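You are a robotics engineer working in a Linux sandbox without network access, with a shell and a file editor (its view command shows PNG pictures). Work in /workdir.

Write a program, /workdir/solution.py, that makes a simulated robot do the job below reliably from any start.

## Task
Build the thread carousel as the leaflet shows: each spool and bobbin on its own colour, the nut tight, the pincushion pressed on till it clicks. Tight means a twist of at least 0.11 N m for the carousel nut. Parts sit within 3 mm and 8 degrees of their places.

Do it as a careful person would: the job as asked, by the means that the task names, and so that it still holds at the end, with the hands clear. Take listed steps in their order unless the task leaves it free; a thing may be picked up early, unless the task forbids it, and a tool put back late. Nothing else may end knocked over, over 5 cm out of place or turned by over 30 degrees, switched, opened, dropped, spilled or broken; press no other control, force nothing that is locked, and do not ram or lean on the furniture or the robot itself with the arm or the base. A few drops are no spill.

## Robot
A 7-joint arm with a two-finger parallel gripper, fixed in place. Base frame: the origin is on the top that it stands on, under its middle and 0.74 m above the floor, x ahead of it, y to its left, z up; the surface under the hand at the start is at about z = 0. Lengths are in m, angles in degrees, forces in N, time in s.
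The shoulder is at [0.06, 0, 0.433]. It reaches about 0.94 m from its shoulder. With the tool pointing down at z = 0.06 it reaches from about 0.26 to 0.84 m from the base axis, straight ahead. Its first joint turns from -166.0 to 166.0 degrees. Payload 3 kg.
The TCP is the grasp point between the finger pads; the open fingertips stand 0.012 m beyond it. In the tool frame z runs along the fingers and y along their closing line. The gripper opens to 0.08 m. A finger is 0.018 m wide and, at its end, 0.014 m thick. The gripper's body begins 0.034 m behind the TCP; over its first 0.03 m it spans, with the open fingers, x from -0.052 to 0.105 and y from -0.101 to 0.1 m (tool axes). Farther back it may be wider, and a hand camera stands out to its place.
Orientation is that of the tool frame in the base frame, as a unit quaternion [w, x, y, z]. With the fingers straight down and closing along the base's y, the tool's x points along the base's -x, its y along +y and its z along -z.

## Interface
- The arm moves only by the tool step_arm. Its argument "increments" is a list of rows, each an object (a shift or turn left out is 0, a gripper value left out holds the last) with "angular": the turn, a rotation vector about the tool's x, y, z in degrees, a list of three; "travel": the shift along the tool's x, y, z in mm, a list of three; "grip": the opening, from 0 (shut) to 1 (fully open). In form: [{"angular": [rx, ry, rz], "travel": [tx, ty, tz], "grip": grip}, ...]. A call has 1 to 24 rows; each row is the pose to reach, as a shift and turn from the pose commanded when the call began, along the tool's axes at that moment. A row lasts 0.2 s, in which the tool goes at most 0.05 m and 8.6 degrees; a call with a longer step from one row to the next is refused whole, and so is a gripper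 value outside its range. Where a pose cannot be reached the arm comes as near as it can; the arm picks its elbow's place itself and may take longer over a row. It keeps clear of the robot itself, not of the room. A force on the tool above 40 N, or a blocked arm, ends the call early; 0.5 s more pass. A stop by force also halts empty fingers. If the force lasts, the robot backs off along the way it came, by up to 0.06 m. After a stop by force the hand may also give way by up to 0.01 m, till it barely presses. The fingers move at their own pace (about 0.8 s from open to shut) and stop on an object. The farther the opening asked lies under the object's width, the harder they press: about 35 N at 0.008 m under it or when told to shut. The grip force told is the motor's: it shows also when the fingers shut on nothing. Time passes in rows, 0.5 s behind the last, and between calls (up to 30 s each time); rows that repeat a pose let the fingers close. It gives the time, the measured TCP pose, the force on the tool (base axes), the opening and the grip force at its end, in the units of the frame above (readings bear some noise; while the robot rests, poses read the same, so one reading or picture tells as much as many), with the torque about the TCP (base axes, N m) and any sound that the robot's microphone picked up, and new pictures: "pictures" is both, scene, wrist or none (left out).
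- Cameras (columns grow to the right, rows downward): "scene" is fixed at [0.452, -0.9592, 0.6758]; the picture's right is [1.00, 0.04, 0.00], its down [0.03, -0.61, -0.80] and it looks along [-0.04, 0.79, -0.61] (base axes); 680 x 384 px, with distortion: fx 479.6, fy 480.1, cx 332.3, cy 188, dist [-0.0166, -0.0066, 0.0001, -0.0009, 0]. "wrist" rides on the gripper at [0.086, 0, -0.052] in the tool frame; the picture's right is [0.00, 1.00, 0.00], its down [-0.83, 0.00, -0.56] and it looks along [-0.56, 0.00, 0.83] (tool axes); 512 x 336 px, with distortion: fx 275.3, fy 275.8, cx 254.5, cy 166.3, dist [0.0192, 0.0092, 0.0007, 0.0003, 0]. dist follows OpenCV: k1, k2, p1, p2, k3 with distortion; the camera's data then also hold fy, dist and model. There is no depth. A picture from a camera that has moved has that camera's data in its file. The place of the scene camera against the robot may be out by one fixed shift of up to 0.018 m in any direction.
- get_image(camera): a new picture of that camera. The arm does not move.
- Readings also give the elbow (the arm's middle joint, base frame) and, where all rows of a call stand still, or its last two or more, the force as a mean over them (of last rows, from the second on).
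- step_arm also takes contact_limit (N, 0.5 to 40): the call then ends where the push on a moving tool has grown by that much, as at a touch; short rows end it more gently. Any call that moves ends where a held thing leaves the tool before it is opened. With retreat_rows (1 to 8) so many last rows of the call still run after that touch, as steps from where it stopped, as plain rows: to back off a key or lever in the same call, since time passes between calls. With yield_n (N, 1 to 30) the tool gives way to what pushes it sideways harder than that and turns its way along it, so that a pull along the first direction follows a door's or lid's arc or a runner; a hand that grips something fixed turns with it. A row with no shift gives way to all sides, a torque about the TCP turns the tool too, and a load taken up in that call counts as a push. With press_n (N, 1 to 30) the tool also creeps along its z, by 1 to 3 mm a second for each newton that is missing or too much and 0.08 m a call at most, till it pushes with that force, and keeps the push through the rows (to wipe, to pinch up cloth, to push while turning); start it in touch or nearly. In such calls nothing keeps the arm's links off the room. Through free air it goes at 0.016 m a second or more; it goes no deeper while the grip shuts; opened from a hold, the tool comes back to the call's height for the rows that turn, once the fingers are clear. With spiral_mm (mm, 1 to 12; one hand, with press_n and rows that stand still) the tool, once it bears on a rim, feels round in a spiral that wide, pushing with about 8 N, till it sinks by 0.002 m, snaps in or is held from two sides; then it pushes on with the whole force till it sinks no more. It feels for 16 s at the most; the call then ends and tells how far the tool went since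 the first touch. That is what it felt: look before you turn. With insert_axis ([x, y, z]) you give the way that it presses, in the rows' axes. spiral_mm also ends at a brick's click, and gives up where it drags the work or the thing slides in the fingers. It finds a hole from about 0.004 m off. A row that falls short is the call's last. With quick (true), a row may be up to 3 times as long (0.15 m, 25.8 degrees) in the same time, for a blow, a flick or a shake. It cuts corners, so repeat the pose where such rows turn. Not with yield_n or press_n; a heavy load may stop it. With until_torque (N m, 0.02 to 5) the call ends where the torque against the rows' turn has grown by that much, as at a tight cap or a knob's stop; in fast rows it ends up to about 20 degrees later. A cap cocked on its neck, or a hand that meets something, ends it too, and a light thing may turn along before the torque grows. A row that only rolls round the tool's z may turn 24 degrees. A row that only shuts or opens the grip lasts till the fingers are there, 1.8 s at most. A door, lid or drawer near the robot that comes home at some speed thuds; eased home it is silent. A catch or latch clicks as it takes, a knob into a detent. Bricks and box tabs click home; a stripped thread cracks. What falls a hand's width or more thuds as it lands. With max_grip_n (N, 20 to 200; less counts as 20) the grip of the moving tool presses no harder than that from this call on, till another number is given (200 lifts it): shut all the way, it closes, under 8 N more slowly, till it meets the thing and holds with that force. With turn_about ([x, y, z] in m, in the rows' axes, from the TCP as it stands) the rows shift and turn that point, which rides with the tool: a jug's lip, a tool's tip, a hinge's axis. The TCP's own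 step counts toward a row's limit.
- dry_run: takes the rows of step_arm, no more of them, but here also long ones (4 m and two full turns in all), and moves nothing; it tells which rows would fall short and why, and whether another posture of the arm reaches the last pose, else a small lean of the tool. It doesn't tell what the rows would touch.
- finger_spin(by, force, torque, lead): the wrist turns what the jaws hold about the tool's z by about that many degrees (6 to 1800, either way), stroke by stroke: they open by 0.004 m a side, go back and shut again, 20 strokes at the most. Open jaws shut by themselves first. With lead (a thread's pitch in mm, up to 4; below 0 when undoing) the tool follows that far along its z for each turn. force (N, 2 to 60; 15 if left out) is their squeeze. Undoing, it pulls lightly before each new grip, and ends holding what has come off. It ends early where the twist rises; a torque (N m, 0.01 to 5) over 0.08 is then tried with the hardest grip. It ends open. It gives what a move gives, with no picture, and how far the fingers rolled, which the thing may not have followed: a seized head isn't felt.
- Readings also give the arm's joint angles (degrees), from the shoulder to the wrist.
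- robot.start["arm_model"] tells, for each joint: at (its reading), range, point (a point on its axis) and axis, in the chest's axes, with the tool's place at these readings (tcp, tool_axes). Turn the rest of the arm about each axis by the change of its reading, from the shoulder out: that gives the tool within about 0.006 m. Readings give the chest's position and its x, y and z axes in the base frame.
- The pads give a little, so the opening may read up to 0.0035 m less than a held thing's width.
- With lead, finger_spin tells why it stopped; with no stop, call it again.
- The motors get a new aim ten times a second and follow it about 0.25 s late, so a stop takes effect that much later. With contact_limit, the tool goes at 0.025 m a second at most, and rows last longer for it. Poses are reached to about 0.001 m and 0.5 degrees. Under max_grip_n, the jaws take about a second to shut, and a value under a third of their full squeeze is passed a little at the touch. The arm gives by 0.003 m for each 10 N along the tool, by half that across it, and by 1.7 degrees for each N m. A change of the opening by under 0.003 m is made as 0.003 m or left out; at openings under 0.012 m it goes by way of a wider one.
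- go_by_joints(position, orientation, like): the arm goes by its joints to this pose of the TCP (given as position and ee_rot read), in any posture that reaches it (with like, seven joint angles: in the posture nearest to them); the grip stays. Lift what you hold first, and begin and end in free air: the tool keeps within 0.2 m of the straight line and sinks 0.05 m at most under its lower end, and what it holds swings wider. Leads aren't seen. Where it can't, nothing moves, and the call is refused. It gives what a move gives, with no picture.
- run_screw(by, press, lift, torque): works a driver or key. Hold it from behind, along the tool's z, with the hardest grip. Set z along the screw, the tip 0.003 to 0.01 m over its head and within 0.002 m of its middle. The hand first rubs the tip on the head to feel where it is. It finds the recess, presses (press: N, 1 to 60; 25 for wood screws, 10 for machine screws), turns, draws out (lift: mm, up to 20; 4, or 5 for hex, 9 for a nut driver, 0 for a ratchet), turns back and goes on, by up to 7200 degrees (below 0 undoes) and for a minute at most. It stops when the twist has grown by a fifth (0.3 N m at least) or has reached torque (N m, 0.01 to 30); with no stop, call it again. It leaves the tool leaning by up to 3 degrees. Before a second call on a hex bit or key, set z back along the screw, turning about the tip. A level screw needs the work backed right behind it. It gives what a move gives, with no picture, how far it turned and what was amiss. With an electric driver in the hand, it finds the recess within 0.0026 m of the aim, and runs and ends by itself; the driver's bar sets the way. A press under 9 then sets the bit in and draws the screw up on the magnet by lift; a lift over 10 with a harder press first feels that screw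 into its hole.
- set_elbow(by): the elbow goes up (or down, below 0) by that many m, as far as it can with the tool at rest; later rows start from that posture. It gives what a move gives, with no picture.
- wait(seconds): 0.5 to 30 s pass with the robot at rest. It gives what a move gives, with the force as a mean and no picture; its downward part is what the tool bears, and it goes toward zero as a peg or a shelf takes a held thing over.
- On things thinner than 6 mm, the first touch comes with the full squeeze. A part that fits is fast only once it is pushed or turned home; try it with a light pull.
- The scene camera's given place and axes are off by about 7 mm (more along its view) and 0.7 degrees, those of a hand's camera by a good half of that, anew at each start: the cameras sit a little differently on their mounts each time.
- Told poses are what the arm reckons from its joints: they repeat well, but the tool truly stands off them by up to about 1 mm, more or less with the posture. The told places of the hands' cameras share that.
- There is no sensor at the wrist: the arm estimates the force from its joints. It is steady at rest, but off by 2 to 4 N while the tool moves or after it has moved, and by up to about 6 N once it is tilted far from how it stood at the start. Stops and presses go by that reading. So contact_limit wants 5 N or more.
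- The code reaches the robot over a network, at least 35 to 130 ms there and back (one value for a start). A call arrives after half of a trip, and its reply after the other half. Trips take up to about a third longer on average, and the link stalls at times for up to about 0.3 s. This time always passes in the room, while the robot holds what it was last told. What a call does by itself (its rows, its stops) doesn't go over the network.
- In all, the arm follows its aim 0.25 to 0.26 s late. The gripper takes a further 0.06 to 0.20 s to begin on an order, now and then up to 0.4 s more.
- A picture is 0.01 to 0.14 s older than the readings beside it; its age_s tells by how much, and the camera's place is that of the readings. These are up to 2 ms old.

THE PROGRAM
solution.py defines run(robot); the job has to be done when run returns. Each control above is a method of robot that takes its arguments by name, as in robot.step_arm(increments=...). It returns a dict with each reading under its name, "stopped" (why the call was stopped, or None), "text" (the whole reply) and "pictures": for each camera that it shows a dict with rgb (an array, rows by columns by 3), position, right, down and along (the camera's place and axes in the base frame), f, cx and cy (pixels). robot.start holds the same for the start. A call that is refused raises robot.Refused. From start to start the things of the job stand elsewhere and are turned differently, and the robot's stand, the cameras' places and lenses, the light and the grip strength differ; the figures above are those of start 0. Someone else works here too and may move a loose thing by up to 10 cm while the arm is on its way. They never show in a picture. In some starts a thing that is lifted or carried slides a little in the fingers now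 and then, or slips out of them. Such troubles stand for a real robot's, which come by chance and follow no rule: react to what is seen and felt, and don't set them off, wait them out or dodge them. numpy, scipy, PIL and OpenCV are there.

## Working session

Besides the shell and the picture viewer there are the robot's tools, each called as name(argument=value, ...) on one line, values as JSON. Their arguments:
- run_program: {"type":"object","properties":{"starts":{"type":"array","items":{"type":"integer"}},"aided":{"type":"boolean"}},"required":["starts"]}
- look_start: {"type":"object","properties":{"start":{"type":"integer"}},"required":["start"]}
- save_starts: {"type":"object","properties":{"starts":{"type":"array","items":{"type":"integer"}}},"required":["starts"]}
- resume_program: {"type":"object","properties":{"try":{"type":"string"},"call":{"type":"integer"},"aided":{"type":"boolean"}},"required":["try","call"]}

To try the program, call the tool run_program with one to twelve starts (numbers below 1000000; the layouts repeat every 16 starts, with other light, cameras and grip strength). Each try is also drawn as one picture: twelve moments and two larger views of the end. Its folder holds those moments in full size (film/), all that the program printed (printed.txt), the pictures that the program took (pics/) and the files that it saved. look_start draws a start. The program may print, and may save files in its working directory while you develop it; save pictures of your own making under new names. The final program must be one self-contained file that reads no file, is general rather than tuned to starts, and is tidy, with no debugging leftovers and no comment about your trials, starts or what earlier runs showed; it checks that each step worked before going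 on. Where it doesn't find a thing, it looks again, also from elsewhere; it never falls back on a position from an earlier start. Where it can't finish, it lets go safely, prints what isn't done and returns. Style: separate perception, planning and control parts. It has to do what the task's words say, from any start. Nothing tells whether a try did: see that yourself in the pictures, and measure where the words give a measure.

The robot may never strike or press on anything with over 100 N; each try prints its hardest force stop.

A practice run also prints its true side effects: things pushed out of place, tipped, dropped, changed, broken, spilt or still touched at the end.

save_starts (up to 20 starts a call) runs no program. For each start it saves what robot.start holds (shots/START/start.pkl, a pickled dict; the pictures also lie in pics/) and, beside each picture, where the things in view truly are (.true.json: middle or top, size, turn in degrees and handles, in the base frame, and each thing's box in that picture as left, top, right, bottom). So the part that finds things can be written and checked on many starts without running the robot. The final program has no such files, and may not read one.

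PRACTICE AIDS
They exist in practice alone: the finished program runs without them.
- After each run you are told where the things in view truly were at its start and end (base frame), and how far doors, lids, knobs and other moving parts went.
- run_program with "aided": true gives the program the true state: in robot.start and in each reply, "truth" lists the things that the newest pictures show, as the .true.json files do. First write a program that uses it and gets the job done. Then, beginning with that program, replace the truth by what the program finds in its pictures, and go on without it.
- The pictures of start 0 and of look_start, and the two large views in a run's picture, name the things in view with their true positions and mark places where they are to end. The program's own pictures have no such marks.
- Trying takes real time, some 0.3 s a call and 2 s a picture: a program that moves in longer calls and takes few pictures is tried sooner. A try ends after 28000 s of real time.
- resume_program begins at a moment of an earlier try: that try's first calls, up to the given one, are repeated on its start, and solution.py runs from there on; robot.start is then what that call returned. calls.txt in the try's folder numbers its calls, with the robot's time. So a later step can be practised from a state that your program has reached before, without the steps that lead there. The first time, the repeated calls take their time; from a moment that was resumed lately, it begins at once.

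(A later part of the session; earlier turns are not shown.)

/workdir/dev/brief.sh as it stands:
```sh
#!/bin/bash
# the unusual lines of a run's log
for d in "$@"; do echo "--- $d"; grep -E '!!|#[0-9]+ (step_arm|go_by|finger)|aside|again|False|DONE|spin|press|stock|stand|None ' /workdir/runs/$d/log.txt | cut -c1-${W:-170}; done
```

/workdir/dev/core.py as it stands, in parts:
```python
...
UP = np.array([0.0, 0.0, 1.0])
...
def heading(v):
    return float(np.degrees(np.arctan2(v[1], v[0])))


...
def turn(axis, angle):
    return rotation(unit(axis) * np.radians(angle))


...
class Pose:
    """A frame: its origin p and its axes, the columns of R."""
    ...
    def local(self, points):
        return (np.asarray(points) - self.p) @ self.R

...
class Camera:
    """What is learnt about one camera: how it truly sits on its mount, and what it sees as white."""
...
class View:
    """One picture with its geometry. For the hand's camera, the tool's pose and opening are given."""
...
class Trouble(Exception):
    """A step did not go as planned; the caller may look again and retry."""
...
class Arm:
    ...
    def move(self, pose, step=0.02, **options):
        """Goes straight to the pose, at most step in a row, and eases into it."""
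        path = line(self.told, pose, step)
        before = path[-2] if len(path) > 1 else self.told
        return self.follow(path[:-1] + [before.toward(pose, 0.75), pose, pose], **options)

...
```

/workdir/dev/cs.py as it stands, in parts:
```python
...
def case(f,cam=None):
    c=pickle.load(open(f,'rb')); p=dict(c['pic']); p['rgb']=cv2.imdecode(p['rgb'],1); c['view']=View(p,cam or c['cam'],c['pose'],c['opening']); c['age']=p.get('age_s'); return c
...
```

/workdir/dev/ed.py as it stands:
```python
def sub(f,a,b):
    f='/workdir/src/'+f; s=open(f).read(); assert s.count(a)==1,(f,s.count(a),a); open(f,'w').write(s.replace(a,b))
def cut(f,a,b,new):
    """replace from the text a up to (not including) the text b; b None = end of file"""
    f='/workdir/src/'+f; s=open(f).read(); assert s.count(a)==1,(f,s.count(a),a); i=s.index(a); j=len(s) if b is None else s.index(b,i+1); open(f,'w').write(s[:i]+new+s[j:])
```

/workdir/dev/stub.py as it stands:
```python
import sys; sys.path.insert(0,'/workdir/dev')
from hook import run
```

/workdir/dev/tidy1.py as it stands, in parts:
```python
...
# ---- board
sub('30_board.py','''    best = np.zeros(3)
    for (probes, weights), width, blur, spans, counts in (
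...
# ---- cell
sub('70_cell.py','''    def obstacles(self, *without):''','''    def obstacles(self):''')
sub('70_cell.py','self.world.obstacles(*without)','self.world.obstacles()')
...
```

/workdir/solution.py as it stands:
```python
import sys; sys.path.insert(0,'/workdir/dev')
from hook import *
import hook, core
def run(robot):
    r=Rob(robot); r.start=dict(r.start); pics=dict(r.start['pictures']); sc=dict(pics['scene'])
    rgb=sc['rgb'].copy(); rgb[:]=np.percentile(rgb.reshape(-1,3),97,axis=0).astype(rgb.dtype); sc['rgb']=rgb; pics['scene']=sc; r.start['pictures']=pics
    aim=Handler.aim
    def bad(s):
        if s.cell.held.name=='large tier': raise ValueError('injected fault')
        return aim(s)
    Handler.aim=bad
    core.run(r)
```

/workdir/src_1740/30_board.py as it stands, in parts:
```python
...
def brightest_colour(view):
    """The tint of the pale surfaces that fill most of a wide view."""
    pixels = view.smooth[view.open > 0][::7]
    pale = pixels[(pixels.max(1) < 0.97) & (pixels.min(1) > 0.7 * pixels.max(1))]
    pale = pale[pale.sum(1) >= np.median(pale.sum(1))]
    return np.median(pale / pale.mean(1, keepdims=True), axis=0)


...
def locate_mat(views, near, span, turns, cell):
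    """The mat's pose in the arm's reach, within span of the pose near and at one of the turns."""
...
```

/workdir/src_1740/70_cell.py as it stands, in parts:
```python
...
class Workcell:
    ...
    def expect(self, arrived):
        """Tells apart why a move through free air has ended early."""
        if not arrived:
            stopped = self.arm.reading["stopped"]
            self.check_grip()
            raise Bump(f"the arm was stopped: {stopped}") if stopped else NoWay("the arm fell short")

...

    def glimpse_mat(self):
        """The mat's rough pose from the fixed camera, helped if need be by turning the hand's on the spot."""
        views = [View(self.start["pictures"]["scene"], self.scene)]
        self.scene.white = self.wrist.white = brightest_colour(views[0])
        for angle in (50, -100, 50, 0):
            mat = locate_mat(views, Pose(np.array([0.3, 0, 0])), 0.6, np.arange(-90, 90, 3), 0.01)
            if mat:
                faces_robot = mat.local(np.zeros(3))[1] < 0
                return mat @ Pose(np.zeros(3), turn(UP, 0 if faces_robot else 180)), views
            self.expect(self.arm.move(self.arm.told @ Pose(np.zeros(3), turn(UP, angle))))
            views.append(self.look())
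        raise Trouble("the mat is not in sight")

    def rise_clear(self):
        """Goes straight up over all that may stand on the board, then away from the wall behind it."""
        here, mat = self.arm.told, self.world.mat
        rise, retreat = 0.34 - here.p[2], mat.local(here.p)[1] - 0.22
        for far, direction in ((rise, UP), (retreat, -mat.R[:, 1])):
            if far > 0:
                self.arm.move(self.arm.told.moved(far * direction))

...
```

View /workdir/v/a.png

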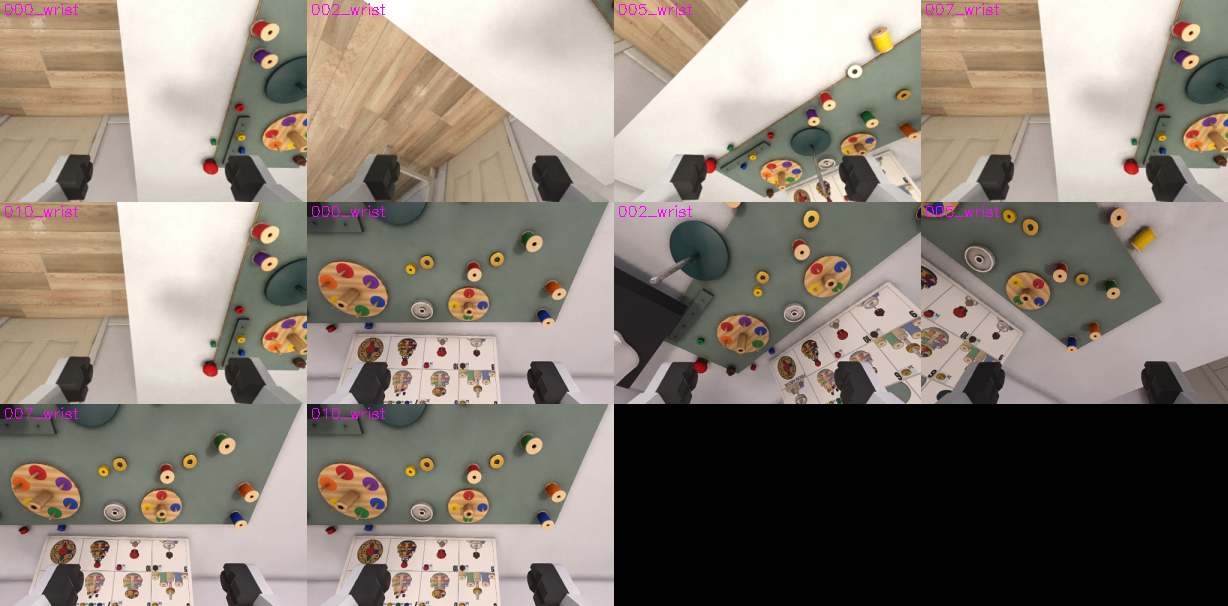

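```bash
cd /workdir/dev; cat > /tmp/e5.py <<'EOF'
from ed import *
cut('70_cell.py','''    def glimpse_mat(self):''','''    def rise_clear(self):''','''    def look_round(self):
        """Turns the hand on the spot. Returns the views."""
        views = []
        for angle in (50, -100, 50):
            self.expect(self.arm.move(self.arm.told @ Pose(np.zeros(3), turn(UP, angle))))
            views.append(self.look())
        return views

    def glimpse_mat(self):
        """The mat's rough pose from the fixed camera or else from the hand's, and the views that show it."""
        for look in (lambda: [View(self.start["pictures"]["scene"], self.scene)], self.look_round):
            views = look()
            self.scene.white = self.wrist.white = np.median([brightest_colour(v) for v in views], axis=0)
            mat = locate_mat(views, Pose(np.array([0.3, 0, 0])), 0.6, np.arange(-90, 90, 3), 0.01)
            if mat:
                faces_robot = mat.local(np.zeros(3))[1] < 0
                return mat @ Pose(np.zeros(3), turn(UP, 0 if faces_robot else 180)), views
        raise Trouble("the mat is not in sight")

''')
sub('30_board.py','''    pale = pale[pale.sum(1) >= np.median(pale.sum(1))]
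''','''    if len(pale) < 50:
        return np.ones(3, np.float32)
    pale = pale[pale.sum(1) >= np.median(pale.sum(1))]
''')
EOF
PYTHONPATH=. python /tmp/e5.py; cd ..; ./build.sh; awk 'length>110' src/*.py; cd dev; export OMP_NUM_THREADS=1 OPENBLAS_NUM_THREADS=1
cat > gl.py <<'EOF'
from cs import *
for run in ('058_start1','058_start11'):
    cam=Camera(); V=[case(f'/workdir/runs/{run}/cases/{n:04d}.pkl',cam)['view'] for n in (2,4,6)]
    cam.white=np.median([brightest_colour(v) for v in V],axis=0)
    m=locate_mat(V,Pose(np.array([0.3,0,0])),0.6,np.arange(-90,90,3),0.01); print(run,cam.white,m and (m.p,heading(m.R[:,0])))
EOF
python gl.py
```

```text
058_start1 [1.0373765  1.0015231  0.96075785] (array([0.56073286, 0.18389773, 0.        ]), 2.9999999999969997)
058_start11 [1.0471675 0.9838063 0.9688358] (array([0.27, 0.34, 0.  ]), -89.99999999990999)
```

run_program(starts=[1,3], aided=true)

```text
start 1: the program ran to its end; ended at 279 s after 121 calls; force stops 0; side effects: none; picture: runs/059_start1/film.png
truly, at the start (base frame, m): carousel foot middle [0.56, 0.161, 0.085], turned 2.0 degrees; bearing ring middle [0.291, 0.154, 0.012], turned 141.0 degrees; bearing ring middle [0.354, 0.02, 0.01], turned 138.0 degrees; large tier middle [0.728, 0.23, 0.039], turned 2.0 degrees; cotton spool middle [0.386, 0.158, 0.029], turned 156.0 degrees; cotton spool middle [0.441, 0.037, 0.029], turned -167.0 degrees; cotton spool middle [0.495, 0.059, 0.029], turned -57.0 degrees; cotton spool middle [0.284, -0.013, 0.014], turned 178.0 degrees; cotton spool middle [0.261, 0.293, 0.029], turned -92.0 degrees; cotton spool middle [0.319, 0.272, 0.029], turned -162.0 degrees; small tier middle [0.452, 0.263, 0.026], turned 2.0 degrees; machine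 bobbin middle [0.803, 0.11, 0.018], turned 178.0 degrees; machine bobbin middle [0.635, 0.057, 0.014], turned -88.0 degrees; machine bobbin middle [0.774, 0.018, 0.01], turned 4.0 degrees; machine bobbin middle [0.734, 0.084, 0.024], turned -79.0 degrees; button dish middle [0.571, 0.281, 0.014], turned 2.0 degrees
truly, at the end (base frame, m): carousel foot middle [0.56, 0.161, 0.085], turned 2.0 degrees; bearing ring middle [0.56, 0.161, 0.028], turned 162.0 degrees; bearing ring middle [0.354, 0.02, 0.01], turned 138.0 degrees; large tier middle [0.727, 0.234, 0.039], turned -135.0 degrees; cotton spool middle [0.386, 0.158, 0.029], turned 156.0 degrees; cotton spool middle [0.441, 0.037, 0.029], turned -167.0 degrees; cotton spool middle [0.495, 0.059, 0.029], turned -57.0 degrees; cotton spool middle [0.284, -0.013, 0.014], turned 178.0 degrees; cotton spool middle [0.261, 0.293, 0.029], turned -92.0 degrees; cotton spool middle [0.319, 0.272, 0.029], turned -162.0 degrees; small tier middle [0.452, 0.263, 0.026], turned 2.0 degrees; machine bobbin middle [0.803, 0.11, 0.018], turned 178.0 degrees; machine bobbin middle [0.635, 0.057, 0.014], turned -88.0 degrees; machine bobbin middle [0.774, 0.018, 0.01], turned 4.0 degrees; machine bobbin middle [0.734, 0.084, 0.024], turned -79.0 degrees; button dish middle [0.571, 0.281, 0.014], turned 2.0 degrees

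start 3: the program ran to its end; ended at 215 s after 103 calls; force stops 0; side effects: none; picture: runs/059_start3/film.png
truly, at the start (base frame, m): carousel foot middle [0.469, -0.253, 0.085], turned -45.0 degrees; bearing ring middle [0.433, -0.371, 0.012], turned -96.0 degrees; bearing ring middle [0.231, -0.21, 0.009], turned -126.0 degrees; large tier middle [0.635, -0.327, 0.039], turned -45.0 degrees; cotton spool middle [0.397, -0.318, 0.029], turned 122.0 degrees; cotton spool middle [0.199, -0.146, 0.029], turned 155.0 degrees; cotton spool middle [0.378, -0.186, 0.029], turned -19.0 degrees; cotton spool middle [0.272, -0.06, 0.029], turned 46.0 degrees; cotton spool middle [0.387, 0.012, 0.029], turned 131.0 degrees; cotton spool middle [0.318, 0.018, 0.029], turned 76.0 degrees; small tier middle [0.438, -0.096, 0.026], turned -45.0 degrees; machine bobbin middle [0.795, -0.324, 0.01], turned 163.0 degrees; machine bobbin middle [0.749, -0.449, 0.014], turned -72.0 degrees; machine bobbin middle [0.721, -0.253, 0.01], turned 168.0 degrees; machine bobbin middle [0.758, -0.293, 0.01], turned -45.0 degrees; button dish middle [0.615, -0.173, 0.014], turned 128.0 degrees
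truly, at the end (base frame, m): carousel foot middle [0.469, -0.253, 0.085], turned -45.0 degrees; bearing ring middle [0.469, -0.253, 0.028], turned -41.0 degrees; bearing ring middle [0.231, -0.21, 0.009], turned -126.0 degrees; large tier middle [0.631, -0.343, 0.039], turned 60.0 degrees; cotton spool middle [0.397, -0.318, 0.029], turned 122.0 degrees; cotton spool middle [0.199, -0.146, 0.029], turned 155.0 degrees; cotton spool middle [0.378, -0.186, 0.029], turned -19.0 degrees; cotton spool middle [0.272, -0.06, 0.029], turned 46.0 degrees; cotton spool middle [0.387, 0.012, 0.029], turned 131.0 degrees; cotton spool middle [0.318, 0.018, 0.029], turned 76.0 degrees; small tier middle [0.438, -0.096, 0.026], turned -45.0 degrees; machine bobbin middle [0.795, -0.324, 0.01], turned 163.0 degrees; machine bobbin middle [0.749, -0.449, 0.014], turned -72.0 degrees; machine bobbin middle [0.722, -0.253, 0.01], turned 169.0 degrees; machine bobbin middle [0.758, -0.293, 0.01], turned -45.0 degrees; button dish middle [0.615, -0.173, 0.014], turned 128.0 degrees
```

```bash
cd /workdir; for d in runs/059_*; do echo $d; grep -E '!!|stock|==|let go' $d/log.txt | cut -c1-170; done
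```

```text
runs/059_start1
  49 stock #35 mount [-3.5 -1.2  2.9]
  49 == stand #35
  65 == aside pincushion #39
  83  let go at [340.6  96.6  28.6] F [0.9, 0.1, 1.3] #57
  85 == first ring #59
 106  let go at [560.3 159.9 125.7] F [0.4, -1.2, 0.5] #81
 110 == large tier #89
 132 !! Stopped: injected fault.
 144  let go at [728.  233.4  39.7] F [0.5, -0.7, 0.5] #117
 147 !! Not done: large tier, red spool, orange spool, yellow spool, green spool, blue spool, purple spool, second ring, small tier, red bobbin, yellow bobbin, green bobb
runs/059_start3
  56 stock #35 mount [-2.   1.2 -6.6]
  56 == stand #35
  67 == first ring #39
  89  let go at [ 468.4 -252.3  125.9] F [1.8, -1.7, -0.7] #64
  93 == large tier #72
 112 !! Stopped: injected fault.
 120  let go at [ 631.1 -343.4   39.9] F [0.9, -1.6, -0.1] #99
 123 !! Not done: large tier, red spool, orange spool, yellow spool, green spool, blue spool, purple spool, second ring, small tier, red bobbin, yellow bobbin, green bobb
```

```bash
cd /workdir; rm -rf src_1910; cp -r src src_1910; cp dev/stub.py solution.py
```

```text
(no output)
```

run_program(starts=[8000,8001,8002,8004,8005,8006,8007,8008,8009,8010,8012,8014])

```text
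start 8000: the program ran to its end; ended at 1247 s after 576 calls; force stops 0; side effects: none; picture: runs/060_start8000/film.png
truly, at the start (base frame, m): carousel foot middle [0.472, -0.191, 0.085], turned -45.0 degrees; bearing ring middle [0.457, -0.341, 0.012], turned 150.0 degrees; bearing ring middle [0.5, -0.407, 0.011], turned -33.0 degrees; large tier middle [0.639, -0.265, 0.039], turned -45.0 degrees; cotton spool middle [0.228, -0.122, 0.029], turned 33.0 degrees; cotton spool middle [0.314, -0.181, 0.029], turned -49.0 degrees; cotton spool middle [0.306, -0.113, 0.029], turned -10.0 degrees; cotton spool middle [0.358, -0.135, 0.029], turned 167.0 degrees; cotton spool middle [0.309, 0.073, 0.029], turned 114.0 degrees; cotton spool middle [0.531, -0.105, 0.029], turned -69.0 degrees; small tier middle [0.429, 0.054, 0.026], turned 134.0 degrees; machine bobbin middle [0.65, -0.483, 0.018], turned 47.0 degrees; machine bobbin middle [0.478, -0.377, 0.014], turned 94.0 degrees; machine bobbin middle [0.686, -0.362, 0.014], turned -142.0 degrees; machine bobbin middle [0.729, -0.446, 0.009], turned -7.0 degrees; button dish middle [0.398, -0.284, 0.014], turned -44.0 degrees
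truly, at the end (base frame, m): large tier middle [0.472, -0.191, 0.063], turned -50.0 degrees; cotton spool middle [0.514, -0.155, 0.061], turned 143.0 degrees; cotton spool middle [0.43, -0.227, 0.061], turned -149.0 degrees; cotton spool middle [0.42, -0.172, 0.061], turned 180.0 degrees; cotton spool middle [0.524, -0.209, 0.061], turned -12.0 degrees; cotton spool middle [0.462, -0.136, 0.061], turned -156.0 degrees; cotton spool middle [0.482, -0.245, 0.061], turned -8.0 degrees; small tier middle [0.473, -0.191, 0.12], turned -48.0 degrees; machine bobbin middle [0.449, -0.163, 0.116], turned -53.0 degrees; machine bobbin middle [0.446, -0.214, 0.116], turned -83.0 degrees; machine bobbin middle [0.5, -0.166, 0.116], turned 119.0 degrees; machine bobbin middle [0.497, -0.217, 0.116], turned -172.0 degrees; button dish middle [0.473, -0.191, 0.144], turned 47.0 degrees; carousel nut middle [0.473, -0.191, 0.166], turned 81.0 degrees; round pincushion middle [0.473, -0.191, 0.191], turned 162.0 degrees; carousel project board middle [0.487, -0.177, 0.013], turned -45.0 degrees

start 8001: the program ran to its end; ended at 1346 s after 596 calls; force stops 0; side effects: none; picture: runs/060_start8001/film.png
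truly, at the start (base frame, m): carousel foot middle [0.559, 0.161, 0.085], turned 2.0 degrees; bearing ring middle [0.291, 0.155, 0.012], turned 141.0 degrees; bearing ring middle [0.354, 0.02, 0.01], turned 138.0 degrees; large tier middle [0.728, 0.23, 0.039], turned 2.0 degrees; cotton spool middle [0.385, 0.158, 0.029], turned 156.0 degrees; cotton spool middle [0.441, 0.038, 0.029], turned -167.0 degrees; cotton spool middle [0.495, 0.059, 0.029], turned -57.0 degrees; cotton spool middle [0.284, -0.013, 0.014], turned 179.0 degrees; cotton spool middle [0.261, 0.293, 0.029], turned -92.0 degrees; cotton spool middle [0.319, 0.272, 0.029], turned -162.0 degrees; small tier middle [0.452, 0.263, 0.026], turned 2.0 degrees; machine bobbin middle [0.803, 0.11, 0.018], turned 178.0 degrees; machine bobbin middle [0.635, 0.057, 0.014], turned -88.0 degrees; machine bobbin middle [0.774, 0.018, 0.01], turned 4.0 degrees; machine bobbin middle [0.734, 0.084, 0.024], turned -79.0 degrees; button dish middle [0.571, 0.281, 0.014], turned 2.0 degrees
truly, at the end (base frame, m): carousel foot middle [0.56, 0.161, 0.085], turned 1.0 degrees; large tier middle [0.56, 0.161, 0.063], turned 1.0 degrees; cotton spool middle [0.558, 0.216, 0.061], turned -43.0 degrees; cotton spool middle [0.561, 0.106, 0.061], turned 164.0 degrees; cotton spool middle [0.513, 0.133, 0.061], turned 122.0 degrees; cotton spool middle [0.607, 0.19, 0.061], turned 167.0 degrees; cotton spool middle [0.512, 0.187, 0.061], turned 59.0 degrees; cotton spool middle [0.608, 0.135, 0.061], turned -139.0 degrees; small tier middle [0.56, 0.161, 0.12], turned 3.0 degrees; machine bobbin middle [0.523, 0.159, 0.116], turned 92.0 degrees; machine bobbin middle [0.561, 0.125, 0.116], turned 173.0 degrees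; machine bobbin middle [0.558, 0.197, 0.116], turned -18.0 degrees; machine bobbin middle [0.596, 0.162, 0.116], turned -46.0 degrees; button dish middle [0.56, 0.161, 0.144], turned -107.0 degrees; carousel nut middle [0.56, 0.161, 0.166], turned 13.0 degrees; round pincushion middle [0.56, 0.161, 0.191], turned 17.0 degrees

start 8002: the program ran to its end; ended at 1504 s after 682 calls; force stops 0; side effects: none; picture: runs/060_start8002/film.png
truly, at the start (base frame, m): carousel foot middle [0.469, -0.182, 0.085], turned -45.0 degrees; bearing ring middle [0.542, -0.333, 0.012], turned 90.0 degrees; bearing ring middle [0.193, -0.036, 0.012], turned 144.0 degrees; large tier middle [0.635, -0.256, 0.039], turned -45.0 degrees; cotton spool middle [0.289, -0.236, 0.014], turned -37.0 degrees; cotton spool middle [0.407, -0.302, 0.029], turned 30.0 degrees; cotton spool middle [0.259, -0.139, 0.029], turned 113.0 degrees; cotton spool middle [0.372, -0.224, 0.029], turned 56.0 degrees; cotton spool middle [0.28, 0.048, 0.029], turned 54.0 degrees; small tier middle [0.469, -0.033, 0.026], turned -45.0 degrees; machine bobbin middle [0.666, -0.122, 0.006], turned -32.0 degrees; machine bobbin middle [0.53, -0.317, 0.019], turned -153.0 degrees; machine bobbin middle [0.727, -0.357, 0.014], turned -140.0 degrees; machine bobbin middle [0.518, -0.282, 0.014], turned 132.0 degrees; button dish middle [0.564, -0.108, 0.014], turned -45.0 degrees; carousel nut middle [0.811, -0.242, 0.015], turned -47.0 degrees
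truly, at the end (base frame, m): large tier middle [0.468, -0.182, 0.063], turned -44.0 degrees; cotton spool middle [0.507, -0.143, 0.061], turned -85.0 degrees; cotton spool middle [0.43, -0.221, 0.061], turned -124.0 degrees; cotton spool middle [0.415, -0.168, 0.061], turned 28.0 degrees; cotton spool middle [0.521, -0.196, 0.061], turned -159.0 degrees; cotton spool middle [0.454, -0.129, 0.061], turned 119.0 degrees; cotton spool middle [0.483, -0.235, 0.061], turned 9.0 degrees; small tier middle [0.468, -0.182, 0.12], turned -44.0 degrees; machine bobbin middle [0.442, -0.157, 0.116], turned -125.0 degrees; machine bobbin middle [0.443, -0.208, 0.116], turned 0.0 degrees; machine bobbin middle [0.493, -0.156, 0.116], turned -143.0 degrees; machine bobbin middle [0.494, -0.206, 0.116], turned -153.0 degrees; button dish middle [0.468, -0.182, 0.144], turned -150.0 degrees; carousel nut middle [0.469, -0.182, 0.166], turned -99.0 degrees; round pincushion middle [0.469, -0.182, 0.191], turned 22.0 degrees; carousel project board middle [0.483, -0.168, 0.013], turned -45.0 degrees

start 8004: the program ran to its end; ended at 1220 s after 533 calls; force stops 0; side effects: none; picture: runs/060_start8004/film.png
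truly, at the start (base frame, m): carousel foot middle [0.434, -0.284, 0.085], turned -46.0 degrees; bearing ring middle [0.193, -0.107, 0.012], turned -69.0 degrees; bearing ring middle [0.202, -0.238, 0.01], turned 134.0 degrees; large tier middle [0.598, -0.362, 0.039], turned -46.0 degrees; cotton spool middle [0.405, -0.407, 0.029], turned -22.0 degrees; cotton spool middle [0.364, -0.352, 0.029], turned -23.0 degrees; cotton spool middle [0.149, -0.173, 0.029], turned -103.0 degrees; cotton spool middle [0.265, -0.186, 0.029], turned 34.0 degrees; cotton spool middle [0.357, 0.019, 0.029], turned 133.0 degrees; cotton spool middle [0.418, -0.038, 0.029], turned -136.0 degrees; small tier middle [0.437, -0.135, 0.026], turned -46.0 degrees; machine bobbin middle [0.557, -0.466, 0.014], turned -50.0 degrees; machine bobbin middle [0.353, -0.2, 0.014], turned -152.0 degrees; machine bobbin middle [0.324, -0.377, 0.006], turned -92.0 degrees; machine bobbin middle [0.62, -0.605, 0.006], turned 138.0 degrees; button dish middle [0.284, -0.325, 0.012], turned 152.0 degrees
truly, at the end (base frame, m): large tier middle [0.434, -0.284, 0.063], turned -46.0 degrees; cotton spool middle [0.474, -0.246, 0.061], turned -49.0 degrees; cotton spool middle [0.395, -0.322, 0.061], turned 171.0 degrees; cotton spool middle [0.381, -0.268, 0.061], turned -160.0 degrees; cotton spool middle [0.487, -0.299, 0.061], turned 97.0 degrees; cotton spool middle [0.421, -0.23, 0.061], turned -82.0 degrees; cotton spool middle [0.448, -0.337, 0.061], turned 169.0 degrees; small tier middle [0.434, -0.284, 0.12], turned -46.0 degrees; machine bobbin middle [0.409, -0.257, 0.116], turned -108.0 degrees; machine bobbin middle [0.408, -0.308, 0.116], turned -81.0 degrees; machine bobbin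 middle [0.46, -0.259, 0.116], turned 92.0 degrees; machine bobbin middle [0.458, -0.309, 0.116], turned -29.0 degrees; button dish middle [0.434, -0.284, 0.144], turned 72.0 degrees; carousel nut middle [0.434, -0.284, 0.166], turned -75.0 degrees; round pincushion middle [0.434, -0.284, 0.191], turned -113.0 degrees; carousel project board middle [0.448, -0.27, 0.013], turned -46.0 degrees

start 8005: the program ran to its end; ended at 1262 s after 552 calls; force stops 0; side effects: none; picture: runs/060_start8005/film.png
truly, at the start (base frame, m): carousel foot middle [0.51, 0.203, 0.085], turned 0.0 degrees; bearing ring middle [0.222, 0.075, 0.012], turned -105.0 degrees; bearing ring middle [0.558, 0.083, 0.012], turned -170.0 degrees; large tier middle [0.68, 0.268, 0.039], turned 0.0 degrees; cotton spool middle [0.327, 0.201, 0.029], turned -2.0 degrees; cotton spool middle [0.23, 0.194, 0.029], turned -123.0 degrees; cotton spool middle [0.493, 0.05, 0.014], turned 0.0 degrees; cotton spool middle [0.364, 0.039, 0.014], turned 7.0 degrees; cotton spool middle [0.289, 0.295, 0.029], turned 70.0 degrees; cotton spool middle [0.216, 0.27, 0.029], turned 63.0 degrees; small tier middle [0.405, 0.308, 0.026], turned 0.0 degrees; machine bobbin middle [0.404, 0.081, 0.014], turned -67.0 degrees; machine bobbin middle [0.881, 0.116, 0.006], turned -46.0 degrees; machine bobbin middle [0.769, 0.094, 0.019], turned -77.0 degrees; machine bobbin middle [0.651, 0.092, 0.018], turned 124.0 degrees; button dish middle [0.525, 0.323, 0.014], turned 0.0 degrees
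truly, at the end (base frame, m): large tier middle [0.51, 0.203, 0.063], turned 0.0 degrees; cotton spool middle [0.51, 0.258, 0.061], turned -122.0 degrees; cotton spool middle [0.51, 0.149, 0.061], turned 148.0 degrees; cotton spool middle [0.462, 0.176, 0.061], turned -175.0 degrees; cotton spool middle [0.558, 0.231, 0.061], turned -70.0 degrees; cotton spool middle [0.462, 0.231, 0.061], turned -79.0 degrees; cotton spool middle [0.558, 0.176, 0.061], turned 12.0 degrees; small tier middle [0.51, 0.203, 0.12], turned 1.0 degrees; machine bobbin middle [0.473, 0.203, 0.116], turned -77.0 degrees; machine bobbin middle [0.51, 0.168, 0.116], turned 65.0 degrees; machine bobbin middle [0.509, 0.239, 0.116], turned -56.0 degrees; machine bobbin middle [0.545, 0.204, 0.116], turned 31.0 degrees; button dish middle [0.51, 0.203, 0.144], turned -20.0 degrees; carousel nut middle [0.51, 0.203, 0.166], turned -30.0 degrees; round pincushion middle [0.51, 0.203, 0.191], turned -14.0 degrees; carousel project board middle [0.51, 0.223, 0.013], turned 0.0 degrees

start 8006: the program ran to its end; ended at 1240 s after 567 calls; force stops 0; side effects: none; picture: runs/060_start8006/film.png
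truly, at the start (base frame, m): carousel foot middle [0.46, 0.253, 0.085], turned 0.0 degrees; bearing ring middle [0.255, 0.115, 0.009], turned 72.0 degrees; bearing ring middle [0.34, 0.218, 0.012], turned 0.0 degrees; large tier middle [0.63, 0.318, 0.039], turned 0.0 degrees; cotton spool middle [0.369, 0.084, 0.014], turned -3.0 degrees; cotton spool middle [0.243, 0.247, 0.029], turned -96.0 degrees; cotton spool middle [0.276, 0.199, 0.029], turned -91.0 degrees; cotton spool middle [0.181, 0.22, 0.029], turned 29.0 degrees; cotton spool middle [0.127, 0.328, 0.029], turned -90.0 degrees; cotton spool middle [0.242, 0.346, 0.029], turned 177.0 degrees; small tier middle [0.355, 0.358, 0.026], turned 0.0 degrees; machine bobbin middle [0.734, 0.208, 0.014], turned 93.0 degrees; machine bobbin middle [0.8, 0.168, 0.014], turned 6.0 degrees; machine bobbin middle [0.482, 0.134, 0.014], turned 23.0 degrees; machine bobbin middle [0.827, 0.308, 0.01], turned 85.0 degrees; button dish middle [0.475, 0.373, 0.014], turned 0.0 degrees
truly, at the end (base frame, m): large tier middle [0.46, 0.253, 0.063], turned 1.0 degrees; cotton spool middle [0.459, 0.308, 0.061], turned 86.0 degrees; cotton spool middle [0.461, 0.198, 0.061], turned 31.0 degrees; cotton spool middle [0.412, 0.225, 0.061], turned 79.0 degrees; cotton spool middle [0.507, 0.282, 0.061], turned 58.0 degrees; cotton spool middle [0.412, 0.28, 0.061], turned -179.0 degrees; cotton spool middle [0.508, 0.227, 0.061], turned -13.0 degrees; small tier middle [0.46, 0.253, 0.12], turned 0.0 degrees; machine bobbin middle [0.423, 0.253, 0.116], turned 3.0 degrees; machine bobbin middle [0.459, 0.217, 0.116], turned -20.0 degrees; machine bobbin middle [0.459, 0.29, 0.116], turned -167.0 degrees; machine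 bobbin middle [0.495, 0.253, 0.116], turned 77.0 degrees; button dish middle [0.46, 0.253, 0.144], turned -89.0 degrees; carousel nut middle [0.46, 0.253, 0.166], turned -8.0 degrees; round pincushion middle [0.46, 0.253, 0.191], turned 127.0 degrees; carousel project board middle [0.46, 0.273, 0.013], turned 0.0 degrees

start 8007: the program ran to its end; ended at 1198 s after 533 calls; force stops 0; side effects: none; picture: runs/060_start8007/film.png
truly, at the start (base frame, m): carousel foot middle [0.46, 0.253, 0.085], turned 0.0 degrees; bearing ring middle [0.595, 0.11, 0.008], turned 34.0 degrees; bearing ring middle [0.386, 0.11, 0.008], turned 0.0 degrees; large tier middle [0.63, 0.318, 0.039], turned 0.0 degrees; cotton spool middle [0.271, 0.223, 0.029], turned -1.0 degrees; cotton spool middle [0.166, 0.209, 0.029], turned -150.0 degrees; cotton spool middle [0.201, 0.125, 0.029], turned 154.0 degrees; cotton spool middle [0.331, 0.133, 0.029], turned 126.0 degrees; cotton spool middle [0.16, 0.358, 0.029], turned 102.0 degrees; cotton spool middle [0.26, 0.317, 0.029], turned -63.0 degrees; small tier middle [0.355, 0.358, 0.026], turned 0.0 degrees; machine bobbin middle [0.489, 0.147, 0.014], turned 96.0 degrees; machine bobbin middle [0.606, 0.139, 0.018], turned -177.0 degrees; machine bobbin middle [0.577, 0.429, 0.011], turned 136.0 degrees; machine bobbin middle [0.799, 0.182, 0.014], turned -141.0 degrees; button dish middle [0.506, 0.366, 0.014], turned -107.0 degrees
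truly, at the end (base frame, m): large tier middle [0.46, 0.253, 0.063], turned -1.0 degrees; cotton spool middle [0.461, 0.308, 0.061], turned 70.0 degrees; cotton spool middle [0.46, 0.198, 0.061], turned 159.0 degrees; cotton spool middle [0.412, 0.227, 0.061], turned -97.0 degrees; cotton spool middle [0.508, 0.28, 0.061], turned 156.0 degrees; cotton spool middle [0.413, 0.282, 0.061], turned -168.0 degrees; cotton spool middle [0.507, 0.225, 0.061], turned -143.0 degrees; small tier middle [0.46, 0.253, 0.12], turned -1.0 degrees; machine bobbin middle [0.425, 0.254, 0.116], turned -37.0 degrees; machine bobbin middle [0.46, 0.217, 0.116], turned 55.0 degrees; machine bobbin middle [0.461, 0.289, 0.116], turned -82.0 degrees; machine bobbin middle [0.497, 0.253, 0.116], turned -152.0 degrees; button dish middle [0.46, 0.253, 0.144], turned -118.0 degrees; carousel nut middle [0.46, 0.253, 0.166], turned -136.0 degrees; round pincushion middle [0.46, 0.253, 0.191], turned -31.0 degrees; carousel project board middle [0.46, 0.273, 0.013], turned 0.0 degrees

start 8008: the program ran to its end; ended at 1331 s after 585 calls; force stops 0; side effects: none; picture: runs/060_start8008/film.png
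truly, at the start (base frame, m): carousel foot middle [0.525, 0.252, 0.085], turned -1.0 degrees; bearing ring middle [0.516, 0.132, 0.012], turned 136.0 degrees; large tier middle [0.696, 0.315, 0.039], turned -1.0 degrees; cotton spool middle [0.585, 0.082, 0.014], turned -6.0 degrees; cotton spool middle [0.289, 0.099, 0.014], turned 179.0 degrees; cotton spool middle [0.328, 0.235, 0.029], turned -102.0 degrees; cotton spool middle [0.417, 0.226, 0.029], turned -179.0 degrees; cotton spool middle [0.328, 0.35, 0.029], turned 149.0 degrees; cotton spool middle [0.23, 0.312, 0.029], turned -74.0 degrees; small tier middle [0.422, 0.359, 0.026], turned -1.0 degrees; machine bobbin middle [0.825, 0.196, 0.014], turned 179.0 degrees; machine bobbin middle [0.652, 0.204, 0.014], turned -151.0 degrees; machine bobbin middle [0.885, 0.157, 0.006], turned 16.0 degrees; machine bobbin middle [0.702, 0.11, 0.01], turned -157.0 degrees; button dish middle [0.525, 0.401, 0.014], turned -73.0 degrees; carousel nut middle [0.832, 0.346, 0.023], turned -142.0 degrees
truly, at the end (base frame, m): large tier middle [0.526, 0.252, 0.063], turned 0.0 degrees; cotton spool middle [0.527, 0.307, 0.061], turned 45.0 degrees; cotton spool middle [0.525, 0.197, 0.061], turned -130.0 degrees; cotton spool middle [0.478, 0.225, 0.061], turned 0.0 degrees; cotton spool middle [0.574, 0.279, 0.061], turned 21.0 degrees; cotton spool middle [0.478, 0.28, 0.061], turned 119.0 degrees; cotton spool middle [0.573, 0.224, 0.061], turned 66.0 degrees; small tier middle [0.526, 0.252, 0.12], turned 3.0 degrees; machine bobbin middle [0.49, 0.251, 0.116], turned 123.0 degrees; machine bobbin middle [0.527, 0.216, 0.116], turned -7.0 degrees; machine bobbin middle [0.524, 0.289, 0.116], turned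 -111.0 degrees; machine bobbin middle [0.561, 0.254, 0.116], turned -18.0 degrees; button dish middle [0.526, 0.252, 0.144], turned 68.0 degrees; carousel nut middle [0.526, 0.252, 0.166], turned -111.0 degrees; round pincushion middle [0.526, 0.252, 0.191], turned 134.0 degrees; carousel project board middle [0.526, 0.272, 0.013], turned -1.0 degrees

start 8009: the program ran to its end; ended at 1277 s after 569 calls; force stops 0; side effects: none; picture: runs/060_start8009/film.png
truly, at the start (base frame, m): carousel foot middle [0.482, 0.11, 0.085], turned 2.0 degrees; bearing ring middle [0.535, -0.018, 0.012], turned -23.0 degrees; bearing ring middle [0.349, 0.1, 0.012], turned 62.0 degrees; large tier middle [0.65, 0.18, 0.039], turned 2.0 degrees; cotton spool middle [0.575, 0.037, 0.029], turned 84.0 degrees; cotton spool middle [0.255, 0.1, 0.029], turned 77.0 degrees; cotton spool middle [0.266, -0.064, 0.014], turned 175.0 degrees; cotton spool middle [0.283, 0.244, 0.029], turned -75.0 degrees; cotton spool middle [0.211, 0.232, 0.029], turned 53.0 degrees; small tier middle [0.374, 0.211, 0.026], turned 2.0 degrees; machine bobbin middle [0.834, 0.24, 0.011], turned 102.0 degrees; machine bobbin middle [0.488, -0.032, 0.006], turned 96.0 degrees; machine bobbin middle [0.724, 0.059, 0.014], turned -154.0 degrees; machine bobbin middle [0.614, -0.032, 0.01], turned -176.0 degrees; button dish middle [0.483, 0.252, 0.014], turned -13.0 degrees; carousel nut middle [0.815, 0.102, 0.023], turned -158.0 degrees
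truly, at the end (base frame, m): carousel foot middle [0.483, 0.109, 0.085], turned 2.0 degrees; large tier middle [0.482, 0.109, 0.063], turned 2.0 degrees; cotton spool middle [0.48, 0.165, 0.061], turned -150.0 degrees; cotton spool middle [0.485, 0.054, 0.061], turned 19.0 degrees; cotton spool middle [0.436, 0.08, 0.061], turned 58.0 degrees; cotton spool middle [0.529, 0.139, 0.061], turned 118.0 degrees; cotton spool middle [0.434, 0.135, 0.061], turned 178.0 degrees; cotton spool middle [0.531, 0.084, 0.061], turned 5.0 degrees; small tier middle [0.483, 0.109, 0.12], turned 3.0 degrees; machine bobbin middle [0.447, 0.108, 0.116], turned 120.0 degrees; machine bobbin middle [0.484, 0.073, 0.116], turned 78.0 degrees; machine bobbin middle [0.48, 0.146, 0.116], turned -131.0 degrees; machine bobbin middle [0.519, 0.112, 0.116], turned -157.0 degrees; button dish middle [0.483, 0.11, 0.144], turned -120.0 degrees; carousel nut middle [0.483, 0.109, 0.166], turned 56.0 degrees; round pincushion middle [0.483, 0.109, 0.191], turned 75.0 degrees

start 8010: the program ran to its end; ended at 1349 s after 603 calls; force stops 0; side effects: none; picture: runs/060_start8010/film.png
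truly, at the start (base frame, m): carousel foot middle [0.46, 0.253, 0.085], turned 0.0 degrees; bearing ring middle [0.448, 0.109, 0.008], turned 29.0 degrees; bearing ring middle [0.237, 0.124, 0.012], turned -85.0 degrees; large tier middle [0.63, 0.318, 0.039], turned 0.0 degrees; cotton spool middle [0.394, 0.08, 0.014], turned 178.0 degrees; cotton spool middle [0.324, 0.152, 0.029], turned -14.0 degrees; cotton spool middle [0.268, 0.19, 0.029], turned -87.0 degrees; cotton spool middle [0.17, 0.204, 0.029], turned 6.0 degrees; cotton spool middle [0.247, 0.339, 0.029], turned -14.0 degrees; cotton spool middle [0.173, 0.306, 0.029], turned 16.0 degrees; small tier middle [0.355, 0.358, 0.026], turned 0.0 degrees; machine bobbin middle [0.714, 0.136, 0.014], turned -154.0 degrees; machine bobbin middle [0.672, 0.432, 0.01], turned -23.0 degrees; machine bobbin middle [0.551, 0.192, 0.014], turned 19.0 degrees; machine bobbin middle [0.784, 0.342, 0.014], turned -66.0 degrees; button dish middle [0.475, 0.373, 0.014], turned 0.0 degrees
truly, at the end (base frame, m): large tier middle [0.46, 0.252, 0.063], turned -1.0 degrees; cotton spool middle [0.461, 0.307, 0.061], turned -97.0 degrees; cotton spool middle [0.459, 0.197, 0.061], turned -95.0 degrees; cotton spool middle [0.412, 0.226, 0.061], turned 81.0 degrees; cotton spool middle [0.508, 0.279, 0.061], turned 24.0 degrees; cotton spool middle [0.413, 0.281, 0.061], turned -25.0 degrees; cotton spool middle [0.507, 0.224, 0.061], turned 95.0 degrees; small tier middle [0.461, 0.253, 0.12], turned -1.0 degrees; machine bobbin middle [0.425, 0.253, 0.116], turned 124.0 degrees; machine bobbin middle [0.46, 0.217, 0.116], turned -16.0 degrees; machine bobbin middle [0.462, 0.288, 0.116], turned 117.0 degrees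; machine bobbin middle [0.497, 0.252, 0.116], turned 136.0 degrees; button dish middle [0.46, 0.253, 0.144], turned -91.0 degrees; round pincushion middle [0.46, 0.253, 0.191], turned -173.0 degrees; carousel project board middle [0.46, 0.273, 0.013], turned 0.0 degrees; leaflet middle [0.449, 0.556, 0.133], turned -1.0 degrees

start 8012: the program ran to its end; ended at 1323 s after 580 calls; force stops 0; side effects: none; picture: runs/060_start8012/film.png
truly, at the start (base frame, m): carousel foot middle [0.455, 0.181, 0.085], turned 22.0 degrees; bearing ring middle [0.279, 0.108, 0.008], turned 172.0 degrees; bearing ring middle [0.332, 0.253, 0.012], turned 101.0 degrees; large tier middle [0.63, 0.318, 0.039], turned 0.0 degrees; cotton spool middle [0.323, 0.166, 0.029], turned 24.0 degrees; cotton spool middle [0.165, 0.195, 0.029], turned 69.0 degrees; cotton spool middle [0.251, 0.227, 0.029], turned -132.0 degrees; cotton spool middle [0.214, 0.084, 0.014], turned 170.0 degrees; cotton spool middle [0.227, 0.282, 0.029], turned 81.0 degrees; cotton spool middle [0.273, 0.405, 0.029], turned -177.0 degrees; small tier middle [0.366, 0.39, 0.026], turned -91.0 degrees; machine bobbin middle [0.734, 0.32, 0.014], turned 130.0 degrees; machine bobbin middle [0.79, 0.408, 0.014], turned 141.0 degrees; machine bobbin middle [0.819, 0.153, 0.01], turned -146.0 degrees; machine bobbin middle [0.73, 0.273, 0.014], turned -171.0 degrees; button dish middle [0.475, 0.373, 0.014], turned 0.0 degrees
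truly, at the end (base frame, m): carousel foot middle [0.455, 0.181, 0.085], turned 22.0 degrees; large tier middle [0.455, 0.181, 0.063], turned 2.0 degrees; cotton spool middle [0.453, 0.236, 0.061], turned 115.0 degrees; cotton spool middle [0.458, 0.126, 0.061], turned 31.0 degrees; cotton spool middle [0.409, 0.151, 0.061], turned 154.0 degrees; cotton spool middle [0.502, 0.21, 0.061], turned -172.0 degrees; cotton spool middle [0.406, 0.206, 0.061], turned -17.0 degrees; cotton spool middle [0.504, 0.156, 0.061], turned 145.0 degrees; small tier middle [0.455, 0.181, 0.12], turned 1.0 degrees; machine bobbin middle [0.42, 0.18, 0.116], turned -17.0 degrees; machine bobbin middle [0.456, 0.145, 0.116], turned -105.0 degrees; machine bobbin middle [0.455, 0.217, 0.116], turned 96.0 degrees; machine bobbin middle [0.492, 0.182, 0.116], turned -90.0 degrees; button dish middle [0.455, 0.181, 0.144], turned 133.0 degrees; carousel nut middle [0.455, 0.181, 0.166], turned -14.0 degrees; round pincushion middle [0.455, 0.181, 0.191], turned 96.0 degrees

start 8014: the program ran to its end; ended at 1287 s after 581 calls; force stops 0; side effects: none; picture: runs/060_start8014/film.png
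truly, at the start (base frame, m): carousel foot middle [0.487, 0.262, 0.085], turned 0.0 degrees; bearing ring middle [0.23, 0.147, 0.012], turned -25.0 degrees; bearing ring middle [0.291, 0.239, 0.012], turned -155.0 degrees; large tier middle [0.657, 0.327, 0.039], turned 0.0 degrees; cotton spool middle [0.577, 0.167, 0.029], turned -28.0 degrees; cotton spool middle [0.449, 0.161, 0.029], turned 86.0 degrees; cotton spool middle [0.344, 0.114, 0.021], turned -38.0 degrees; cotton spool middle [0.212, 0.211, 0.029], turned 179.0 degrees; cotton spool middle [0.349, 0.272, 0.029], turned 74.0 degrees; cotton spool middle [0.24, 0.38, 0.029], turned -149.0 degrees; small tier middle [0.382, 0.367, 0.026], turned 0.0 degrees; machine bobbin middle [0.272, 0.118, 0.01], turned 0.0 degrees; machine bobbin middle [0.686, 0.218, 0.014], turned -112.0 degrees; machine bobbin middle [0.764, 0.237, 0.014], turned 144.0 degrees; machine bobbin middle [0.817, 0.192, 0.018], turned 57.0 degrees; button dish middle [0.502, 0.382, 0.014], turned 0.0 degrees
truly, at the end (base frame, m): large tier middle [0.487, 0.262, 0.063], turned -1.0 degrees; cotton spool middle [0.488, 0.317, 0.061], turned -80.0 degrees; cotton spool middle [0.486, 0.207, 0.061], turned -15.0 degrees; cotton spool middle [0.439, 0.236, 0.061], turned -118.0 degrees; cotton spool middle [0.536, 0.289, 0.061], turned 168.0 degrees; cotton spool middle [0.44, 0.291, 0.061], turned -107.0 degrees; cotton spool middle [0.535, 0.234, 0.061], turned 169.0 degrees; small tier middle [0.487, 0.262, 0.12], turned -1.0 degrees; machine bobbin middle [0.45, 0.262, 0.116], turned 176.0 degrees; machine bobbin middle [0.487, 0.226, 0.116], turned -123.0 degrees; machine bobbin middle [0.487, 0.297, 0.116], turned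 93.0 degrees; machine bobbin middle [0.523, 0.262, 0.116], turned -106.0 degrees; button dish middle [0.487, 0.262, 0.144], turned -21.0 degrees; carousel nut middle [0.487, 0.262, 0.166], turned 173.0 degrees; round pincushion middle [0.487, 0.262, 0.191], turned -30.0 degrees; carousel project board middle [0.487, 0.282, 0.013], turned 0.0 degrees
```

```bash
cd /workdir; W=150 dev/brief.sh $(ls runs | grep ^060) | grep -vE ' spin | press|finger_spin|stock|stand|heard: (snap|thud)|confirm None|== aside|held thing left|found again' | uniq | cut -c1-150 | head -130; cat runs/060_*/printed.txt | head
```

```text
--- 060_start8000
 353  find again second ring #90
1315 DONE #576 t 1247.5
--- 060_start8001
 500 !! blue spool: the blue spool has moved
 568 !! purple spool: the purple spool slipped out of the fingers
1354 DONE #596 t 1346.2
--- 060_start8002
 400 !! first ring: go_by_joints was refused: it found no way there; nothing moved
1484 DONE #679 t 1503.8
--- 060_start8004
 433  find again green bobbin #186
1258 DONE #533 t 1220.0
--- 060_start8005
1298 DONE #551 t 1261.8
--- 060_start8006
 408 !! red spool: the red spool has moved
1345 DONE #567 t 1239.6
--- 060_start8007
1259 DONE #533 t 1198.3
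--- 060_start8008
 374  find again red bobbin #91
 627 !! purple spool: the purple spool has moved
1381 DONE #585 t 1330.8
--- 060_start8009
 678 !! small tier: the small tier slipped out of the fingers
1310 DONE #569 t 1276.8
--- 060_start8010
 827 !! yellow bobbin: the yellow bobbin slipped out of the fingers
1380 DONE #603 t 1348.8
--- 060_start8012
 606 !! purple spool: the purple spool has moved
1376 DONE #580 t 1322.7
--- 060_start8014
1269 DONE #581 t 1286.6
```

```bash
cd /workdir; grep -E "==|!!|REFUSED|pick|thread|let go" runs/060_start8002/log.txt | cut -c1-200 | head -50
```

```text
 162 == stand #30
 216 == aside second ring #34
 327 == aside red bobbin #38
 338  pick psi 38  c4.4(y-51 p0 r0 o28)
 352  let go at [362.8 -14.7  14.3] F [0.5, -2.0, 0.4] #56
 353 == aside second ring #58
 360  pick psi 18  c1.1(y-139 p20 r0 o43)
 379  let go at [320.1 -78.7  12.6] F [-0.4, -1.4, 2.1] #77
 389 == first ring #79
 398  pick psi -20  c2.1(y173 p-20 r0 o43)
 399    REFUSED after #84 from [-17.3, 15.9, 1.5, 167.5, -1.5, 26.8, -179.4] [0.2504, -0.052, 0.1029] to [  -6.4   34.4  -23.1  167.7  -80.4   -5.8 -121.8] [ 0.192 -0.036  0.061]
 400    REFUSED after #85 from [-13.4, 25.0, -9.8, 167.4, -42.0, 11.2, -149.8] [0.2418, -0.0693, 0.0693] to [  -6.4   34.4  -23.1  167.7  -80.4   -5.8 -121.8] [ 0.192 -0.036  0.061]
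 400    REFUSED after #86 from [-10.3, 29.6, -16.4, 167.4, -63.0, 2.8, -134.5] [0.2245, -0.0563, 0.0605] to [  -6.4   34.4  -23.1  167.7  -80.4   -5.8 -121.8] [ 0.192 -0.036  0.061]
 400 !! first ring: go_by_joints was refused: it found no way there; nothing moved
 400 == first ring #86
 416  pick psi -28  c3.7(y-160 p-28 r0 o43)
 424  thread c1.2(y155 p-28 r-0 o37) #102
 435  let go at [ 469.1 -182.2  122.2] F [-0.5, -0.5, 2.7] #112
 441 == large tier #121
 455  pick psi -0  c0.0(y18 p0 r0 o38)
 465  thread c1.2(y18 p-0 r-0 o32) #138
 483  let go at [ 469.3 -182.2  110.8] F [-1.1, -2.9, 1.4] #149
 487 == red spool #155
 492  pick psi 0  c0.0(y47 p0 r0 o42)
 498  thread c0.0(y-108 p-1 r0 o36) #167
 512  let go at [ 430.5 -221.7   61.6] F [-2.3, -3.0, 2.1] #175
 517 == orange spool #181
 524  pick psi 10  c0.3(y10 p10 r0 o42)
 533  thread c0.0(y-34 p9 r0 o36) #194
 546  let go at [ 483.4 -235.2   62.5] F [-0.2, -1.5, 0.8] #203
 551 == yellow spool #209
 561  pick psi 10  c0.7(y-132 p10 r0 o42)
 569  thread c0.0(y13 p9 r0 o36) #224
 591  let go at [ 522.3 -196.2   61.7] F [0.6, -4.0, 2.1] #234
 597 == green spool #240
 608  pick psi -45  c1.2(y-127 p45 r0 o42)
 617  thread c0.7(y-100 p-45 r0 o36) #254
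 650  let go at [ 506.6 -141.7   62. ] F [0.3, -4.0, 1.6] #265
 673 == blue spool #278
 687  pick psi -20  c1.1(y-130 p-20 r0 o42)
 695  thread c0.3(y-64 p-20 r0 o36) #290
 713  let go at [ 453.8 -129.4   62.5] F [-1.0, -1.9, 1.2] #298
 721 == purple spool #306
 764  pick psi -36  c1.4(y144 p-36 r0 o42)
 774  thread c0.8(y60 p-36 r0 o36) #319
 791  let go at [ 415.  -169.4   62.1] F [-1.8, 0.1, 3.0] #327
 800 == second ring #335
 836  pick psi -0  c1.0(y73 p0 r0 o43)
 846  thread c1.0(y150 p-0 r0 o37) #348
 860  let go at [ 469.1 -181.9  126.5] F [0.5, -3.8, 1.1] #357
```

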